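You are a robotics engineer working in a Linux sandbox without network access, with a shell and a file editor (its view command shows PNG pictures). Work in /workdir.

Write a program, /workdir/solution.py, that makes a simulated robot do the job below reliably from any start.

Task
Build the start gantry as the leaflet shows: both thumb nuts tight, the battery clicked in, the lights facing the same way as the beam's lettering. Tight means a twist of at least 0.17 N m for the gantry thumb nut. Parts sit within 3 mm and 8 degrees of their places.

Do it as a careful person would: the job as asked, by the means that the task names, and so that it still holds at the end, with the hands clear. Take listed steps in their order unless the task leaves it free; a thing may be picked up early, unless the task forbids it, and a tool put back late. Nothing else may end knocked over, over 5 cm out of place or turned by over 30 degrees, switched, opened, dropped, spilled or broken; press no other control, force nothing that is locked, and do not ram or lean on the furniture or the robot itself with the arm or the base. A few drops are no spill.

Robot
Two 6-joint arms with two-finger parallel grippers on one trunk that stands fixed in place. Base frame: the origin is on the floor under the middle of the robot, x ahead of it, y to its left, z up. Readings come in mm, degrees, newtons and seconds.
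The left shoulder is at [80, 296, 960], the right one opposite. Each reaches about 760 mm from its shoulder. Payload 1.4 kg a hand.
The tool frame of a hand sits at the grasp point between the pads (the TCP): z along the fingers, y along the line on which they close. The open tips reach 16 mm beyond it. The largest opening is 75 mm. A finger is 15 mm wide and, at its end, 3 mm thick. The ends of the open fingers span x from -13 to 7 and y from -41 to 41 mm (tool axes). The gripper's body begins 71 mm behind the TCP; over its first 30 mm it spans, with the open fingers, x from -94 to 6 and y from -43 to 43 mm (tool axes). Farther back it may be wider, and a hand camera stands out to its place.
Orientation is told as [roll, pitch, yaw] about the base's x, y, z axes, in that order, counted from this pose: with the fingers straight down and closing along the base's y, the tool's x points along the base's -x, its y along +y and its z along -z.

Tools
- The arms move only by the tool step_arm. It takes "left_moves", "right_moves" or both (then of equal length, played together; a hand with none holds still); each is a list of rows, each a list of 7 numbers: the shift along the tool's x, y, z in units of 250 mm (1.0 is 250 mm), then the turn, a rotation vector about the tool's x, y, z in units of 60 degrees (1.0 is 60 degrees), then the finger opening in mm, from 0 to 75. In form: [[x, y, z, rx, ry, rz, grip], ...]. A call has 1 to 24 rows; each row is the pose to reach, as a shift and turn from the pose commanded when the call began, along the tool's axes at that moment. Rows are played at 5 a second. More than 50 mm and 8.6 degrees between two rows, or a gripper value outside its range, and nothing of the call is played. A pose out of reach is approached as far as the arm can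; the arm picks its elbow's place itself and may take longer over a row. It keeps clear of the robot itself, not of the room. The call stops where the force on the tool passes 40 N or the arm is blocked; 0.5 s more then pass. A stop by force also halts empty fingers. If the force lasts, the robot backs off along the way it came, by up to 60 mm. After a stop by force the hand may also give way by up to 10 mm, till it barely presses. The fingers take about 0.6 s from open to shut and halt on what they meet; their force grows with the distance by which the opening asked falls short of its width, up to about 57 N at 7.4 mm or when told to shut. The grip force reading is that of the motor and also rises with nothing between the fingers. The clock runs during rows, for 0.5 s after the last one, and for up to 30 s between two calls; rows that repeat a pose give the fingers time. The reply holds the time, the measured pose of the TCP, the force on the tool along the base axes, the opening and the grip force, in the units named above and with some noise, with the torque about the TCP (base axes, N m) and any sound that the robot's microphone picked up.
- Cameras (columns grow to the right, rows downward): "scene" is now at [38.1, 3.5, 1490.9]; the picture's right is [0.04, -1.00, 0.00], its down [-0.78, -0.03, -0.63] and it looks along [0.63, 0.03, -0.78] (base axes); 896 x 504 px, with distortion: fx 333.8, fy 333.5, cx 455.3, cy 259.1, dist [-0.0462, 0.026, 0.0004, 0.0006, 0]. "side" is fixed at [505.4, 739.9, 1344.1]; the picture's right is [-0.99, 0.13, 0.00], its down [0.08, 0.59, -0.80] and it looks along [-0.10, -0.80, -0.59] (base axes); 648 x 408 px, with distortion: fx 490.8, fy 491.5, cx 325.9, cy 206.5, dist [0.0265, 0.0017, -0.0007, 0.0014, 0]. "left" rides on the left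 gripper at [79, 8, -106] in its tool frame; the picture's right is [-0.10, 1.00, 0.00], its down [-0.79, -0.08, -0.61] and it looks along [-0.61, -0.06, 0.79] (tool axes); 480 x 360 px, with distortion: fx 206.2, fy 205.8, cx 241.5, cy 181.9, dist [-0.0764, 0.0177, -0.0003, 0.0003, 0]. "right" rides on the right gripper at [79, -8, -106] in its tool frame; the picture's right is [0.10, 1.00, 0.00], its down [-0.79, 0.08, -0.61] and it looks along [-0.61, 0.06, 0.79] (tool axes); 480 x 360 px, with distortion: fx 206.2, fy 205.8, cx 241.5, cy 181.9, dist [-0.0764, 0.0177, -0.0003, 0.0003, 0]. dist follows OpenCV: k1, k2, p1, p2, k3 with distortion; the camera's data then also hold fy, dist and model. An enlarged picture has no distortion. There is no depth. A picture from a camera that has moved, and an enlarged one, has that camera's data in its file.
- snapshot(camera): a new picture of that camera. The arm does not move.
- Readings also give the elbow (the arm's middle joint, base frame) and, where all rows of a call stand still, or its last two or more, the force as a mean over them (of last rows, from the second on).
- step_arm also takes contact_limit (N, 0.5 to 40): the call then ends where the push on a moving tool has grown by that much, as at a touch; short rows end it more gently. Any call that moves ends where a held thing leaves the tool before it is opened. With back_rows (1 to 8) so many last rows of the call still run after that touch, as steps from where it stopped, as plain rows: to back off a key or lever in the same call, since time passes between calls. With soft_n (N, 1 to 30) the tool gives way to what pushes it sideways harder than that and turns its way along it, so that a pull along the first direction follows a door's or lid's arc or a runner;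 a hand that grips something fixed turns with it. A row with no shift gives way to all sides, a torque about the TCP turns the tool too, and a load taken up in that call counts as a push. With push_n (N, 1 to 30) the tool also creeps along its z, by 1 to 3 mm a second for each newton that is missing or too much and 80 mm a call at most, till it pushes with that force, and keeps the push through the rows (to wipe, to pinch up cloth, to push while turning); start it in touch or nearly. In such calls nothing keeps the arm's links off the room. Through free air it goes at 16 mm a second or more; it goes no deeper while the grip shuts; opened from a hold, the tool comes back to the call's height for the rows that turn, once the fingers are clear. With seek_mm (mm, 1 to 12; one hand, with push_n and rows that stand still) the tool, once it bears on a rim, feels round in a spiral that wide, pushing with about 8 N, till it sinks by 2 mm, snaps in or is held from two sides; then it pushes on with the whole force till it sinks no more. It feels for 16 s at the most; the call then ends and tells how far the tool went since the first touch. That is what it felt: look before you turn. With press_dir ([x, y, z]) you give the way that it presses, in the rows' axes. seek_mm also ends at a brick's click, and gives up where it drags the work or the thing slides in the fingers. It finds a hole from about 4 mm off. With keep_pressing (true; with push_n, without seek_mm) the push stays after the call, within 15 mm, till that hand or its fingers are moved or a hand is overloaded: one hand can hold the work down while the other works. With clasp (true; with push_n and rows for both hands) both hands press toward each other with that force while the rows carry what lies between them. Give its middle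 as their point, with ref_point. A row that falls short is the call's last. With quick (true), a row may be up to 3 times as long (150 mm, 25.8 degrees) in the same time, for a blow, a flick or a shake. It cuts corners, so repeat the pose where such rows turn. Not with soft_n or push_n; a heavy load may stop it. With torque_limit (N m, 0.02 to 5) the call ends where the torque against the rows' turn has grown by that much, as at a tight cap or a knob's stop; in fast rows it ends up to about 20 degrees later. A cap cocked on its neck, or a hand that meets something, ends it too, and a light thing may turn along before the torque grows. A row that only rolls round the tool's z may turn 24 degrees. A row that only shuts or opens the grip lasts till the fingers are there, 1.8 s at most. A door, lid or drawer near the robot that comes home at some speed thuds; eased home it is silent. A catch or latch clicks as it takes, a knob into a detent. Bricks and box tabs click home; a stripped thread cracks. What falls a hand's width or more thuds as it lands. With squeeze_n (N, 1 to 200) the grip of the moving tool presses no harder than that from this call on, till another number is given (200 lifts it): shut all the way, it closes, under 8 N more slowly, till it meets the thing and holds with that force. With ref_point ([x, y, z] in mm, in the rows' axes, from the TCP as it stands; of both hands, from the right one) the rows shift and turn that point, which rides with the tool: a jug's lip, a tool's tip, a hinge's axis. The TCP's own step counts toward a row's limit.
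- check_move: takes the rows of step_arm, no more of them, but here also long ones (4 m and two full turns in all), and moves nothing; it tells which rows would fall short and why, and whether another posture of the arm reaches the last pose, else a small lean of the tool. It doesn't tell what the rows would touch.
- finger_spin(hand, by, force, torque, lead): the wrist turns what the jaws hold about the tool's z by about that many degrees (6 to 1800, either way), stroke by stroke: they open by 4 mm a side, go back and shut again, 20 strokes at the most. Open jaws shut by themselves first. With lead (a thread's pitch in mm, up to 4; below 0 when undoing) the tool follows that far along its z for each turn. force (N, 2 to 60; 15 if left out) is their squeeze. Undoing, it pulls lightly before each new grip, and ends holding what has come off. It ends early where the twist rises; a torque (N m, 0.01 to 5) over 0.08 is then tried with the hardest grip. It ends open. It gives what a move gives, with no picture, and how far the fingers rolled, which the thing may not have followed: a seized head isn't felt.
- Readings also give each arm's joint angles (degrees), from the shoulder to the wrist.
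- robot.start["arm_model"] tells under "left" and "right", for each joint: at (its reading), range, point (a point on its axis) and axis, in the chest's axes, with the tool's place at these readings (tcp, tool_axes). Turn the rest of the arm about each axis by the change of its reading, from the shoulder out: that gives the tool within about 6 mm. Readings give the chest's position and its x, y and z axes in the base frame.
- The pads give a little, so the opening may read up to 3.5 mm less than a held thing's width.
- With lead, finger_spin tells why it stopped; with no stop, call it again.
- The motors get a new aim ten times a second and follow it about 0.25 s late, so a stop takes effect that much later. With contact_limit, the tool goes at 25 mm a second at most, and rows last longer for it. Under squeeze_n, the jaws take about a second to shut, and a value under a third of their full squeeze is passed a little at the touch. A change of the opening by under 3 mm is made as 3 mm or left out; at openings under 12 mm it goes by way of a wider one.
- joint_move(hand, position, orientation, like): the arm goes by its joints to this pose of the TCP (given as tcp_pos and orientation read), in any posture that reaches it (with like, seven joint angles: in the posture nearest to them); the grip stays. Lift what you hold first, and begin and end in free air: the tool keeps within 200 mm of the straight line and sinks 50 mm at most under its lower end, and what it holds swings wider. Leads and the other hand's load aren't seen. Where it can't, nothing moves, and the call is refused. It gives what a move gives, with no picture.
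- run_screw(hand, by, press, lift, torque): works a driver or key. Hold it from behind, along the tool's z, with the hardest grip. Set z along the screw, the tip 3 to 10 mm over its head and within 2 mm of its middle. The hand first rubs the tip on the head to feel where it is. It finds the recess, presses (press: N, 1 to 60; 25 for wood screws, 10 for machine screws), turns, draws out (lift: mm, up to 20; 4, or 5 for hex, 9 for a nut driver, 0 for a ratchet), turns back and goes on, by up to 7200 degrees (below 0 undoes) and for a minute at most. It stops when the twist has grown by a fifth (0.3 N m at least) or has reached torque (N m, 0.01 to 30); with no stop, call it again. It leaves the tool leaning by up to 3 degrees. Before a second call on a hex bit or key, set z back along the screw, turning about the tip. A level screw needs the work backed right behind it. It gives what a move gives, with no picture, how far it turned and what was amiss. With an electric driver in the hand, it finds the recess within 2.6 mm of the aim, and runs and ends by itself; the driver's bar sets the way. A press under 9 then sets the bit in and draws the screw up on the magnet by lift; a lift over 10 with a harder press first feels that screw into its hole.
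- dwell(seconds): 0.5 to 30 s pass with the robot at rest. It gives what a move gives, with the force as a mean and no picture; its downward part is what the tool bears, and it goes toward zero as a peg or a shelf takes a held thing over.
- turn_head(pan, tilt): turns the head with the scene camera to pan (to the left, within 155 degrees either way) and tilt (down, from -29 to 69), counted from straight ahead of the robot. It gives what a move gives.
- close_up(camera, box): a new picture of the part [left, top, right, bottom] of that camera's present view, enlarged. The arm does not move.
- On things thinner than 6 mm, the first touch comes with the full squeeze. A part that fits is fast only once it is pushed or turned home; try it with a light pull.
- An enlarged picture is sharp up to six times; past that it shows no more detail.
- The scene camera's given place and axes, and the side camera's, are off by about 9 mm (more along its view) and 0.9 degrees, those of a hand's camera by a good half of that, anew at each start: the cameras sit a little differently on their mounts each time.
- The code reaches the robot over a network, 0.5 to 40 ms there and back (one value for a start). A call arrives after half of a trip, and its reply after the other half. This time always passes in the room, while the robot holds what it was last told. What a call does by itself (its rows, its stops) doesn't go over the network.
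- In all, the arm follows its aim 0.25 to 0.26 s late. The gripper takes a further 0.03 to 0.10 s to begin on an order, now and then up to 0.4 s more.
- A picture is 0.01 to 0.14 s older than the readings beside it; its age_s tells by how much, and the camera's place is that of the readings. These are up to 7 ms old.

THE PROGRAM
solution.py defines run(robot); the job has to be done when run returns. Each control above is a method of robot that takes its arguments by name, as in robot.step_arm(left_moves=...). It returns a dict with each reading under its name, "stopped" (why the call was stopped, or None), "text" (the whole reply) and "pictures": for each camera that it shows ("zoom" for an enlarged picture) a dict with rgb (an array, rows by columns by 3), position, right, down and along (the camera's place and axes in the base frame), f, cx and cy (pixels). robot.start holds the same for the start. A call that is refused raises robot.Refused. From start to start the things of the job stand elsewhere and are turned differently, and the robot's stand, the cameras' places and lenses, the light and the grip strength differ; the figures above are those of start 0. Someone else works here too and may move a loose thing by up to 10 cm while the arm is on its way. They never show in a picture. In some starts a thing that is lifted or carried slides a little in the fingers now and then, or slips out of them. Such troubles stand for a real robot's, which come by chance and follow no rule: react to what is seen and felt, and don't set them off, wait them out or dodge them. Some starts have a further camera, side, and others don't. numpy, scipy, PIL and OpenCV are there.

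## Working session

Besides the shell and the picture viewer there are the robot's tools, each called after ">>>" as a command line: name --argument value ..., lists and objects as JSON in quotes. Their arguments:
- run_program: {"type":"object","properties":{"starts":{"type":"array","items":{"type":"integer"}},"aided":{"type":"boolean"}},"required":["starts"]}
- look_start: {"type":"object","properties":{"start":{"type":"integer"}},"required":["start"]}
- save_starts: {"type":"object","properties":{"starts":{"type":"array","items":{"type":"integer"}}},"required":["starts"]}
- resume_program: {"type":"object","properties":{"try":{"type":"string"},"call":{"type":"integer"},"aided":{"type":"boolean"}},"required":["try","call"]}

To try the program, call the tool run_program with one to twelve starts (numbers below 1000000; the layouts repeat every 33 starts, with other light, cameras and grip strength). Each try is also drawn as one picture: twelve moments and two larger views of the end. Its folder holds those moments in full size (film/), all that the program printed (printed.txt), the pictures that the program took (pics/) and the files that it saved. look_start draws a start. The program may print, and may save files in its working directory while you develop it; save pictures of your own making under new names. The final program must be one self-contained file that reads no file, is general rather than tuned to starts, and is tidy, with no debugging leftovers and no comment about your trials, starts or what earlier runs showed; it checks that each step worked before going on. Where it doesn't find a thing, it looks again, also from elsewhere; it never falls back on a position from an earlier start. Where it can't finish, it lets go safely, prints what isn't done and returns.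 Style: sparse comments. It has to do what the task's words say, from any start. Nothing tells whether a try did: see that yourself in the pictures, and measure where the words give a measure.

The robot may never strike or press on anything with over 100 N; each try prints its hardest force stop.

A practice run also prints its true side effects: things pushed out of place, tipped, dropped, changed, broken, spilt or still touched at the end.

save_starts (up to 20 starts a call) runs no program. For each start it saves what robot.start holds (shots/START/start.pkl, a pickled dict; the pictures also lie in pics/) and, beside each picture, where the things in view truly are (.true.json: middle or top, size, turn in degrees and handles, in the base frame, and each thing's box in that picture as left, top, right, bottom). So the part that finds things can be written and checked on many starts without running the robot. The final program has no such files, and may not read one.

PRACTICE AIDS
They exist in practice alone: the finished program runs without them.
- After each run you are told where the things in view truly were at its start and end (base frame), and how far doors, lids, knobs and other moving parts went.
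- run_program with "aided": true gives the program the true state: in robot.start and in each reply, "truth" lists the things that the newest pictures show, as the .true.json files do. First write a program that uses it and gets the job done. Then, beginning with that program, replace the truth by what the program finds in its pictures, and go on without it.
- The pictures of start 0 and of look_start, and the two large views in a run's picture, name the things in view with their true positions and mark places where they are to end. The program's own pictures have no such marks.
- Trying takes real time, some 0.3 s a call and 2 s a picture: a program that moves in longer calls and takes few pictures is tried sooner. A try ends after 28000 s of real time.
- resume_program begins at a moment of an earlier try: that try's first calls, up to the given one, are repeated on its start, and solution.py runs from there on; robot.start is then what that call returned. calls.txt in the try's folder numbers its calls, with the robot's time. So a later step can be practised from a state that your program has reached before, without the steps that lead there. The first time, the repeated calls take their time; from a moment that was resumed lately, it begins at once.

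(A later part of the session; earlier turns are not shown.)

View /workdir/v/m.png

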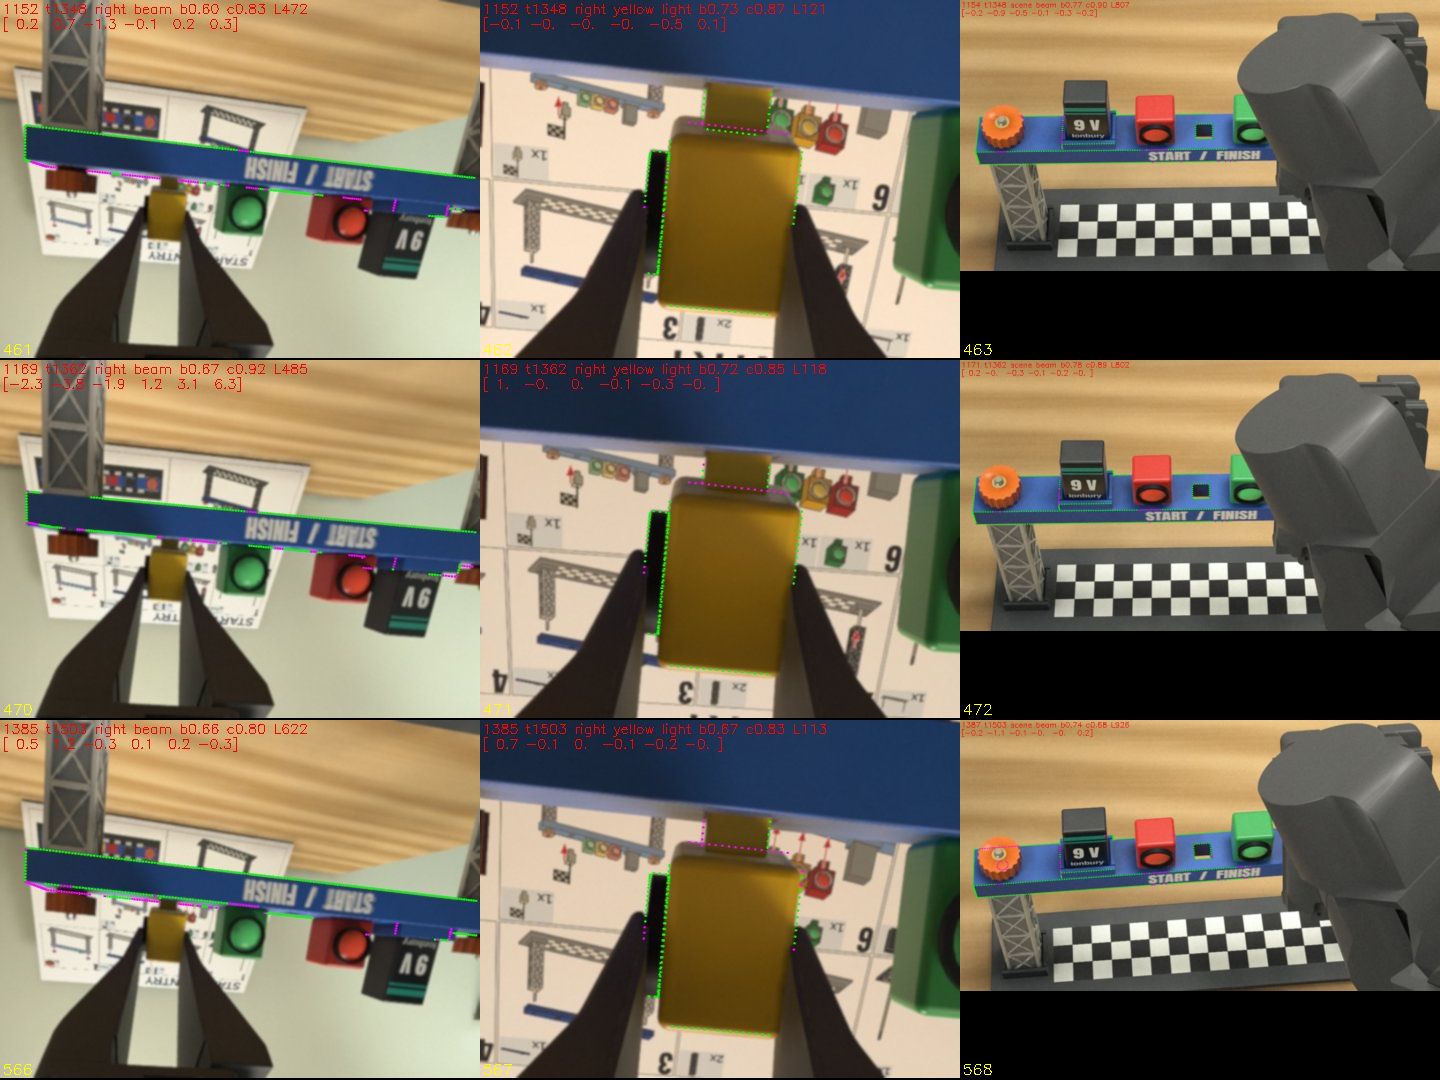

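```bash
cd /workdir && cat src/d_belief.py; cat src/e_arm.py
```

```text
# ---------------------------------------------------------------- what is believed about the arms and the parts

# Per joint: zero error, give under load, play in the gears, and what is left over at each pose.
JOINT_ERRORS = np.array([[0] * 6, [0, 0.03, 0.18, 0.1, 0.4, 0.3], [-0.16, -0.07, -0.02, -0.05, -0.1, -0.12],
                         [0] * 6]) * RAD
JOINT_DOUBTS = np.array([[1, 1.5, 2, 2.5, 1.5, 2], [0, 0.05, 0.12, 0.2, 0.3, 0.3], [0.03] * 6,
                         [0.06, 0.04, 0.04, 0.06, 0.08, 0.1]]) * RAD


class Belief:
    """A Kalman filter over the joints' errors and a tree of frames: the robot, its cameras and the things."""

    def __init__(self):
        self.cov = np.zeros((0, 0))
        self.slot, self.parent, self.local = {}, {}, {}
        self.errors, self.read, self.play = {}, {}, {}
        self.put('robot', None, tf(), variance((0, 0, 2), (0.05, 0.05, 0)))
        for hand in SIDE:
            self.reset(hand, np.diag(JOINT_DOUBTS.ravel() ** 2))
            self.errors[hand], self.play[hand] = JOINT_ERRORS.copy(), np.zeros(6)

    def reset(self, name, cov):
        if name not in self.slot:
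            self.slot[name] = np.arange(len(cov)) + len(self.cov)
            self.cov = np.pad(self.cov, (0, len(cov)))
        at = self.slot[name]
        self.cov[at], self.cov[:, at] = 0, 0
        self.cov[np.ix_(at, at)] = cov

    def put(self, name, parent, T, cov):
        self.reset(name, cov)
        self.parent[name], self.local[name] = parent, T

    def copy(self):
        return copy.deepcopy((self.cov, self.local, self.errors))

    def restore(self, saved):
        cov, local, self.errors = copy.deepcopy(saved)
        self.cov = np.pad(cov, (0, len(self.cov) - len(cov)))
        self.local.update(local)

    def loosen(self, name, cov, about=(0, 0, 0)):
        """Allows for an unseen move of a thing, turning about a point of its own."""
        M = lever(-self.local[name][:3, :3] @ about)
        self.cov[np.ix_(self.slot[name], self.slot[name])] += M @ cov @ M.T

    def moved(self, hand, q, last_way=None):
        """Takes new joint readings; `last_way` is the step by which a long move ended."""
        step = q - self.read.get(hand, q)
        self.read[hand] = q
        self.play[hand] = np.clip(self.play[hand] + step / (0.15 * RAD), -1, 1)
        if last_way is not None:
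            self.play[hand] = np.where(abs(last_way) > 0.5 * RAD, np.sign(last_way), self.play[hand])
        keep = np.exp(-abs(step) / (0.4 * RAD))
        zeros, rest = self.slot[hand][:6], self.slot[hand][18:]
        self.errors[hand][3] *= keep
        self.cov[rest] *= keep[:, None]
        self.cov[:, rest] *= keep
        self.cov[rest, rest] += (1 - keep ** 2) * JOINT_DOUBTS[3] ** 2
        self.cov[zeros, zeros] += (0.02 * RAD) ** 2 * abs(step).max()

    def misreading(self, hand, q, play):
        """By how much the joints truly stand beyond their readings there."""
        zero, give, slack, _ = self.errors[hand]
        return zero + give * loads(hand, q) + slack * play

    def joints(self, hand):
        q = self.read[hand]
        return q + self.misreading(hand, q, self.play[hand]) + self.errors[hand][3]

    def frame(self, name):
        """A frame's pose in the room, and how that is nudged by the filter's errors."""
        G = np.zeros((6, len(self.cov)))
        if name is None:
            return tf(), G
        if name in SIDE:
            q, parent = self.joints(name), 'robot'
            factors = np.r_[np.ones(6), loads(name, self.read[name]), self.play[name], np.ones(6)]
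            local, own = fk(name, q), np.tile(jacobian(name, q), 4) * factors
        else:
            parent, local, own = self.parent[name], self.local[name], np.eye(6)
        outer, G = self.frame(parent)
        G = lever(outer[:3, :3] @ local[:3, 3]) @ G
        G[:, self.slot[name]] += axes(outer) @ own
        return outer @ local, G

    def pose(self, name):
        if name in SIDE:
            return self.local['robot'] @ fk(name, self.joints(name))
        return tf() if name is None else self.pose(self.parent[name]) @ self.local[name]

    def between(self, observer, name):
        """A frame's pose in the observer's frame, and how that is nudged by the filter's errors."""
        (C, GC), (T, GT) = self.frame(observer), self.frame(name)
        return inv(C) @ T, axes(C).T @ (GT - lever(T[:3, 3] - C[:3, 3]) @ GC)

    def doubt(self, observer, name):
        """The covariance of a frame's pose against the observer's, in the room's axes."""
        A = axes(self.pose(observer)) @ self.between(observer, name)[1]
        return A @ self.cov @ A.T

    def excuse(self, name, off):
        """Allows for a sighting that is much farther off than expected. Returns the noise to add to it."""
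        cov = np.outer(off, off) + np.diag(off ** 2)
        free = np.zeros(6) if name in SIDE else np.ones(6) if self.parent[name] else np.array([1, 1, 0, 0, 0, 1])
        if free.any():
            A = axes(self.pose(self.parent[name]))
            self.loosen(name, A.T @ (cov * np.outer(free, free)) @ A)
        return cov * np.outer(1 - free, 1 - free)

    def shift(self, change):
        for name, at in self.slot.items():
            if name in SIDE:
                self.errors[name] += change[at].reshape(4, 6)
            else:
                self.local[name] = nudged(self.local[name], change[at])

    def observe(self, observer, name, seen, information):
        """Takes a pose that was measured in the observer's frame and axes."""
        change = np.zeros(len(self.cov))
        for _ in range(2):
            T, A = self.between(observer, name)
            gain = self.cov @ A.T @ np.linalg.solve(np.eye(6) + information @ A @ self.cov @ A.T, information)
            more = gain @ (gap(seen, T) + A @ change) - change
            self.shift(more)
            change += more
        self.cov -= gain @ A @ self.cov
        self.cov = (self.cov + self.cov.T) / 2

    def hand_over(self, name, parent):
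        """From now on the thing rides with this parent."""
        T, A = self.between(parent, name)
        F = np.eye(len(self.cov))
        F[self.slot[name]] = A
        self.cov = F @ self.cov @ F.T
        self.parent[name], self.local[name] = parent, T

    def relabel(self, name, symmetry):
        """Names a thing's pose by another of the poses that look the same."""
        at, M = self.slot[name], lever(self.local[name][:3, :3] @ symmetry[:3, 3])
        self.cov[at] = M @ self.cov[at]
        self.cov[:, at] = self.cov[:, at] @ M.T
        self.local[name] = self.local[name] @ symmetry


# ---------------------------------------------------------------- moving the arms

# By joint, backward and forward: how far it trails its command, and the least one-row pulse that moves it.
TRAIL = np.array([[0.35, 1.3, 1.25, 0.95, 0.9, 0.9], [0.35, 1.3, 0.8, 0.9, 0.9, 0.9]]) * RAD
PULSE = np.array([[1.2, 2.05, 1.9, 1.0, 1.25, 1.15], [1.2, 1.55, 1.5, 1.0, 1.25, 1.15]]) * RAD
PULSE_GAIN = np.array([0.2, 0.57, 0.63, 0.29, 0.36, 0.33])
PULSE_NOISE = np.array([0.12, 0.06, 0.07, 0.04, 0.04, 0.04]) * RAD
STIFFNESS = np.array([80, 80, 80, 10, 10, 10.0])
JOINTS = np.arange(6)
CHOICES = np.array(list(itertools.product((0, 1), repeat=6))[1:32], bool)  # the first joint is too jerky to pulse


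class Trouble(Exception):
    """A step went wrong."""


class Changed(Trouble):
    """Things are not as they were planned for."""


class Stopped(Trouble):
    """The robot ended a move early."""


def play(orders, **options):
    """Plays commanded joint angles, one a row, on one arm or on both; each comes with the way in which it ends."""
    poses = {arm: [arm.aim] for arm in orders}
    for row in zip(*(fk(arm.hand, np.array(commands)) for arm, (commands, _) in orders.items())):
        gaps = [gap(T, poses[arm][-1]) for arm, T in zip(orders, row)]
        n = max(math.ceil(max(np.linalg.norm(d[:3]) / 48, np.linalg.norm(d[3:]) / (8.3 * RAD), 1)) for d in gaps)
        for arm, d in zip(orders, gaps):
            poses[arm] += [nudged(poses[arm][-1], d * (k + 1) / n) for k in range(n)]
    count = len(poses[arm])
    for first in range(1, count, 24):
        for arm in orders:
            steps = inv(arm.aim) @ np.array(poses[arm][first:first + 24])
            options[arm.hand + '_moves'] = np.array([[*(T[:3, 3] / 250), *(rotvec(T) / (60 * RAD)), arm.grip]
                                                     for T in steps]).tolist()
        try:
            reply = arm.robot.step_arm(**options)
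        except arm.robot.Refused as refusal:
            raise Trouble(f'a move was refused: {refusal}') from None
        stopped = reply['stopped'] or ('out of reach' in reply['text'] and 'a move fell short')
        for arm, (_, way) in orders.items():
            arm.aim = poses[arm][first:first + 24][-1]
            arm.take(reply, way if first + 24 >= count and not stopped else None)
        if stopped:
            for arm in orders:
                arm.aim = read_pose(reply, arm.hand)
                arm.regain()
            raise Stopped(stopped)


class Arm:
    """Moves one arm in its true joint angles, allowing for friction."""

    def __init__(self, robot, belief, hand):
        self.robot, self.belief, self.hand = robot, belief, hand
        self.aim = read_pose(robot.start, hand)
        self.grip = min(75.0, robot.start[hand + '_width'])
        self.trail, self.pulse, self.clicked = TRAIL.copy(), PULSE.copy(), False
        self.take(robot.start)

    def take(self, reply, last_way=None):
        self.reply, self.width = reply, reply[self.hand + '_width']
        self.clicked |= any(sound in str(reply.get('heard')) for sound in ('snap', 'click'))
        self.belief.moved(self.hand, read_joints(reply, self.hand), last_way)

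    @property
    def q(self):
        return self.belief.joints(self.hand)

    @property
    def read(self):
        return self.belief.read[self.hand]

    @property
    def pose(self):
        return self.belief.pose(self.hand)

    def solve(self, T):
        return ik(self.hand, inv(self.belief.local['robot']) @ T)

    def send(self, commands, last_way=None, **options):
        play({self: (commands, last_way)}, **options)

    def regain(self):
        """Sets the commanded pose to the measured one: rows are relative, so their sum drifts from it."""
        position, orientation, like = (list(self.reply[self.hand + key])
                                       for key in ('_tcp_pos', '_orientation', '_joint angles'))
        try:
            reply = self.robot.joint_move(hand=self.hand, position=position, orientation=orientation, like=like)
        except self.robot.Refused:
            return
        self.aim = read_pose(self.reply, self.hand)
        self.take(reply)

    def fingers(self, width, **options):
        rows = 2 + round(abs(width - self.width) / 30)
        self.grip = float(width)
        self.send([self.read] * rows, **options)

    def commands(self, path, force=0.0):
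        """Commands that lead the joints through these angles, and then let the push go; also the last way taken.

        On the way the tool bears up, or below 0 down, with that force."""
        commands, here, way = [], self.q, np.zeros(6)
        for q in path:
            way = np.where(way * (q - here) > 0, way + q - here, q - here)
            sense = np.clip(way / (0.25 * RAD), -1, 1)
            wanted = q - self.belief.misreading(self.hand, q, sense)
            if force:
                wanted += jacobian(self.hand, q)[2] * force / 1000 / STIFFNESS
            commands.append(wanted + sense * self.trail[(sense > 0).astype(int), JOINTS])
            here = q
        return commands + commands[-1:] * 2 + [wanted], way

    def follow(self, corners, speed=45.0, **options):
        """Goes through these joint angles at about `speed` mm a row."""
        path = [self.q]
        for q in corners:
            d = gap(fk(self.hand, q), fk(self.hand, path[-1]))
            far = max(np.linalg.norm(d[:3]), 6 * np.linalg.norm(d[3:]) / RAD, 5 * abs(q - path[-1]).max() / RAD, 1)
            path += list(np.linspace(path[-1], q, math.ceil(far / speed) + 1)[1:])
        commands, way = self.commands(path[1:])
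        self.send(commands, way, **options)
        late = np.clip((commands[-1] - self.read) * np.sign(way), -0.5 * RAD, 0.5 * RAD)
        self.trail[(way > 0).astype(int), JOINTS] += 0.15 * late * (abs(way) > 3 * RAD)
        self.trail = np.clip(self.trail, 0.4 * TRAIL, 1.8 * TRAIL)

    def path(self, poses):
        path = self.solve(np.array(poses))
        if room(path).min() < -3:
            raise Trouble(f"a pose is out of the {self.hand} arm's reach")
        return path

    def line(self, *poses, speed=15.0, **options):
        """Takes the tool straight from pose to pose."""
        steps = [self.pose]
        for T in poses:
            start, d = steps[-1], gap(T, steps[-1])
            n = math.ceil(max(np.linalg.norm(d[:3]), 3 * np.linalg.norm(d[3:]) / RAD, 1) / speed)
            steps += [nudged(start, d * (k + 1) / n) for k in range(n)]
        self.follow(self.path(steps[1:]), **options)

    def settle(self, T, point=(0, 0, 0), across=0.8, up=1.2, tilt=1.5, yaw=1.5, tries=6, way=EZ):
        """Edges up to a pose by short pulses, which move the joints by less than they would slip.

        The tolerances hold at a point of the tool, and `up` along that way. Returns whether it was there already."""
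        scale = np.diag(1 / np.array([across, across, up, tilt * RAD, tilt * RAD, yaw * RAD]))
        scale[:2, 2] = -way[:2] / way[2] / across
        for k in range(tries):
            miss = scale @ np.r_[apply(T, point) - apply(self.pose, point), gap(T, self.pose)[3:]]
            if abs(miss).max() < 1:
                return k == 0
            J = scale @ jacobian(self.hand, self.q, apply(self.pose, point))
            effect, plans = np.linalg.norm(J, axis=0), []
            for used in CHOICES:
                step = np.zeros(6)
                A = J[:, used]
                step[used] = np.linalg.solve(A.T @ A + np.diag((0.2 * effect[used]) ** 2), A.T @ miss)
                noise = effect * (PULSE_NOISE + 0.2 * abs(step)) * used
                plans.append((((J @ step - miss) ** 2).sum() + (noise ** 2).sum(), step))
            step = min(plans, key=lambda plan: plan[0])[1]
            if abs(step).max() > 1.2 * RAD:
                self.line(T)
            else:
                self.tap(step)
        return False

    def tap(self, step):
        start, forward = self.read, (step > 0).astype(int)
        while True:
            push = np.sign(step) * (self.pulse[forward, JOINTS] + abs(step) / PULSE_GAIN)
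            d = gap(fk(self.hand, start + push), self.aim)
            if abs(step).max() < 0.05 * RAD or (np.linalg.norm(d[:3]) < 46 and np.linalg.norm(d[3:]) < 8 * RAD):
                break
            step = step * 0.85
        self.send([start + push, start + step])
        short = np.clip((abs(step) - (self.read - start) * np.sign(step)) / PULSE_GAIN, -0.6 * RAD, 0.6 * RAD)
        self.pulse[forward, JOINTS] += 0.45 * short * (step != 0)
        self.pulse = np.clip(self.pulse, 0.5 * PULSE, 2 * PULSE)

    def arc(self, point):
        """The way along which the shoulder alone moves a point of the tool, for each millimetre of height."""
        way = jacobian(self.hand, self.q, apply(self.pose, point))[:3, 1]
        return way / way[2]

    def sink(self, depth, point=(0, 0, 0)):
        """Lowers a point of the tool softly, by the shoulder alone. Returns how far it sank."""
        before = apply(self.pose, point)
        step = np.zeros(6)
        step[1] = -depth / jacobian(self.hand, self.q, before)[2, 1]
        lead = np.sign(step) * self.trail[int(depth > 0)]
        self.send([self.read + lead + step * k for k in (0.3, 0.65, 1, 1)])
        return before[2] - apply(self.pose, point)[2]

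    def strain(self, force, point=(0, 0, 0), torque=(0, 0, 0)):
        """How far the commands must lead the joints for a point of the tool to push so, in N and N m."""
        J = jacobian(self.hand, self.q, apply(self.pose, point))
        return J.T @ np.r_[np.asarray(force) / 1000, torque] / STIFFNESS

    def press(self, force, point=(0, 0, 0)):
        start, lead = self.read, self.strain(-force * EZ, point)
        self.send([start + lead * k for k in (0.3, 0.6, 1, 1)])

    def twist(self, torque, force):
        """Turns the tool clockwise with that torque beyond the wrist's friction. Returns the degrees that it gave."""
        start, before = self.read, self.pose
        angle = torque / STIFFNESS[5] + self.trail[1, 5]
        lead = self.solve(nudged(before, np.r_[0, 0, 0, 0, 0, -angle])) - self.q + self.strain(-force * EZ)
        self.send([start + lead] * 3)
        return -gap(self.pose, before)[5] / RAD

    def relax(self):
        self.send([self.read] * 2)

    def wiggle(self, point, radius, force):
        """Rubs a point of the tool round a widening circle, with a light push down."""
        J = jacobian(self.hand, self.q, apply(self.pose, point))[:2, 3:5]
        start, push = self.read, self.strain(-force * EZ, point)
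        push[1] = max(push[1], self.pulse[1, 1] + 0.3 * RAD)
        rows = []
        for a in np.linspace(0, 6 * math.pi, 19):
            step = np.zeros(6)
            reach = self.trail[1, 3:5] + radius * (0.4 + 0.1 * a / math.pi) / np.maximum(np.linalg.norm(J, axis=0), 120)
            step[3:] = np.r_[reach * (math.cos(a), math.sin(a)), 2 * RAD * math.sin(1.5 * a)]
            rows.append(start + push + step)
        self.send(rows + [start + push] * 2)
```

```bash
cd /workdir && wc -l src/* && cat build.py && ls v | grep src_ | tail -5
```

```text
   211 src/a_geom.py
   281 src/b_shapes.py
   287 src/c_vision.py
   145 src/d_belief.py
   231 src/e_arm.py
   425 src/f_eyes.py
   321 src/g_plan.py
   442 src/h_job.py
   689 src/i_build.py
  3032 total
import sys,re,glob,json,os
"""build.py [extra files]: dev build. build.py final: the tidy program."""
src=''.join(open(f).read() for f in sorted(glob.glob('/workdir/src/*.py')))
src=re.sub(r"D\('\w+', *(-?[\w.]+)\)",r'\1',src)
if sys.argv[1:]==['final']:
    src=''.join(l for l in src.splitlines(True) if not l.rstrip().endswith('#D'))
else:
    src+=open('/workdir/exp/devtools.py').read()+''.join(open(f).read() for f in sys.argv[1:])
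open('/workdir/solution.py','w').write(src);compile(src,'solution.py','exec');print(src.count('\n'),'lines')
src_031
src_034
src_035
src_036
src_037
```

```bash
cd /workdir && cat src/d_belief.py
```

```text
# ---------------------------------------------------------------- what is believed about the arms and the parts

# Per joint: zero error, give under load, play in the gears, and what is left over at each pose.
JOINT_ERRORS = np.array([[0] * 6, [0, 0.03, 0.18, 0.1, 0.4, 0.3], [-0.16, -0.07, -0.02, -0.05, -0.1, -0.12],
                         [0] * 6]) * RAD
JOINT_DOUBTS = np.array([[1, 1.5, 2, 2.5, 1.5, 2], [0, 0.05, 0.12, 0.2, 0.3, 0.3], [0.03] * 6,
                         [0.06, 0.04, 0.04, 0.06, 0.08, 0.1]]) * RAD


class Belief:
    """A Kalman filter over the joints' errors and a tree of frames: the robot, its cameras and the things."""

    def __init__(self):
        self.cov = np.zeros((0, 0))
        self.slot, self.parent, self.local = {}, {}, {}
        self.errors, self.read, self.play = {}, {}, {}
        self.put('robot', None, tf(), variance((0, 0, 2), (0.05, 0.05, 0)))
        for hand in SIDE:
            self.reset(hand, np.diag(JOINT_DOUBTS.ravel() ** 2))
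            self.errors[hand], self.play[hand] = JOINT_ERRORS.copy(), np.zeros(6)

    def reset(self, name, cov):
        if name not in self.slot:
            self.slot[name] = np.arange(len(cov)) + len(self.cov)
            self.cov = np.pad(self.cov, (0, len(cov)))
        at = self.slot[name]
        self.cov[at], self.cov[:, at] = 0, 0
        self.cov[np.ix_(at, at)] = cov

    def put(self, name, parent, T, cov):
        self.reset(name, cov)
        self.parent[name], self.local[name] = parent, T

    def copy(self):
        return copy.deepcopy((self.cov, self.local, self.errors))

    def restore(self, saved):
        cov, local, self.errors = copy.deepcopy(saved)
        self.cov = np.pad(cov, (0, len(self.cov) - len(cov)))
        self.local.update(local)

    def loosen(self, name, cov, about=(0, 0, 0)):
        """Allows for an unseen move of a thing, turning about a point of its own."""
        M = lever(-self.local[name][:3, :3] @ about)
        self.cov[np.ix_(self.slot[name], self.slot[name])] += M @ cov @ M.T

    def moved(self, hand, q, last_way=None):
        """Takes new joint readings; `last_way` is the step by which a long move ended."""
        step = q - self.read.get(hand, q)
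        self.read[hand] = q
        self.play[hand] = np.clip(self.play[hand] + step / (0.15 * RAD), -1, 1)
        if last_way is not None:
            self.play[hand] = np.where(abs(last_way) > 0.5 * RAD, np.sign(last_way), self.play[hand])
        keep = np.exp(-abs(step) / (0.4 * RAD))
        zeros, rest = self.slot[hand][:6], self.slot[hand][18:]
        self.errors[hand][3] *= keep
        self.cov[rest] *= keep[:, None]
        self.cov[:, rest] *= keep
        self.cov[rest, rest] += (1 - keep ** 2) * JOINT_DOUBTS[3] ** 2
        self.cov[zeros, zeros] += (0.02 * RAD) ** 2 * abs(step).max()

    def misreading(self, hand, q, play):
        """By how much the joints truly stand beyond their readings there."""
        zero, give, slack, _ = self.errors[hand]
        return zero + give * loads(hand, q) + slack * play

    def joints(self, hand):
        q = self.read[hand]
        return q + self.misreading(hand, q, self.play[hand]) + self.errors[hand][3]

    def frame(self, name):
        """A frame's pose in the room, and how that is nudged by the filter's errors."""
        G = np.zeros((6, len(self.cov)))
        if name is None:
            return tf(), G
        if name in SIDE:
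            q, parent = self.joints(name), 'robot'
            factors = np.r_[np.ones(6), loads(name, self.read[name]), self.play[name], np.ones(6)]
            local, own = fk(name, q), np.tile(jacobian(name, q), 4) * factors
        else:
            parent, local, own = self.parent[name], self.local[name], np.eye(6)
        outer, G = self.frame(parent)
        G = lever(outer[:3, :3] @ local[:3, 3]) @ G
        G[:, self.slot[name]] += axes(outer) @ own
        return outer @ local, G

    def pose(self, name):
        if name in SIDE:
            return self.local['robot'] @ fk(name, self.joints(name))
        return tf() if name is None else self.pose(self.parent[name]) @ self.local[name]

    def between(self, observer, name):
        """A frame's pose in the observer's frame, and how that is nudged by the filter's errors."""
        (C, GC), (T, GT) = self.frame(observer), self.frame(name)
        return inv(C) @ T, axes(C).T @ (GT - lever(T[:3, 3] - C[:3, 3]) @ GC)

    def doubt(self, observer, name):
        """The covariance of a frame's pose against the observer's, in the room's axes."""
        A = axes(self.pose(observer)) @ self.between(observer, name)[1]
        return A @ self.cov @ A.T

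    def excuse(self, name, off):
        """Allows for a sighting that is much farther off than expected. Returns the noise to add to it."""
        cov = np.outer(off, off) + np.diag(off ** 2)
        free = np.zeros(6) if name in SIDE else np.ones(6) if self.parent[name] else np.array([1, 1, 0, 0, 0, 1])
        if free.any():
            A = axes(self.pose(self.parent[name]))
            self.loosen(name, A.T @ (cov * np.outer(free, free)) @ A)
        return cov * np.outer(1 - free, 1 - free)

    def shift(self, change):
        for name, at in self.slot.items():
            if name in SIDE:
                self.errors[name] += change[at].reshape(4, 6)
            else:
                self.local[name] = nudged(self.local[name], change[at])

    def observe(self, observer, name, seen, information):
        """Takes a pose that was measured in the observer's frame and axes."""
        change = np.zeros(len(self.cov))
        for _ in range(2):
            T, A = self.between(observer, name)
            gain = self.cov @ A.T @ np.linalg.solve(np.eye(6) + information @ A @ self.cov @ A.T, information)
            more = gain @ (gap(seen, T) + A @ change) - change
            self.shift(more)
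            change += more
        self.cov -= gain @ A @ self.cov
        self.cov = (self.cov + self.cov.T) / 2

    def hand_over(self, name, parent):
        """From now on the thing rides with this parent."""
        T, A = self.between(parent, name)
        F = np.eye(len(self.cov))
        F[self.slot[name]] = A
        self.cov = F @ self.cov @ F.T
        self.parent[name], self.local[name] = parent, T

    def relabel(self, name, symmetry):
        """Names a thing's pose by another of the poses that look the same."""
        at, M = self.slot[name], lever(self.local[name][:3, :3] @ symmetry[:3, 3])
        self.cov[at] = M @ self.cov[at]
        self.cov[:, at] = self.cov[:, at] @ M.T
        self.local[name] = self.local[name] @ symmetry
```

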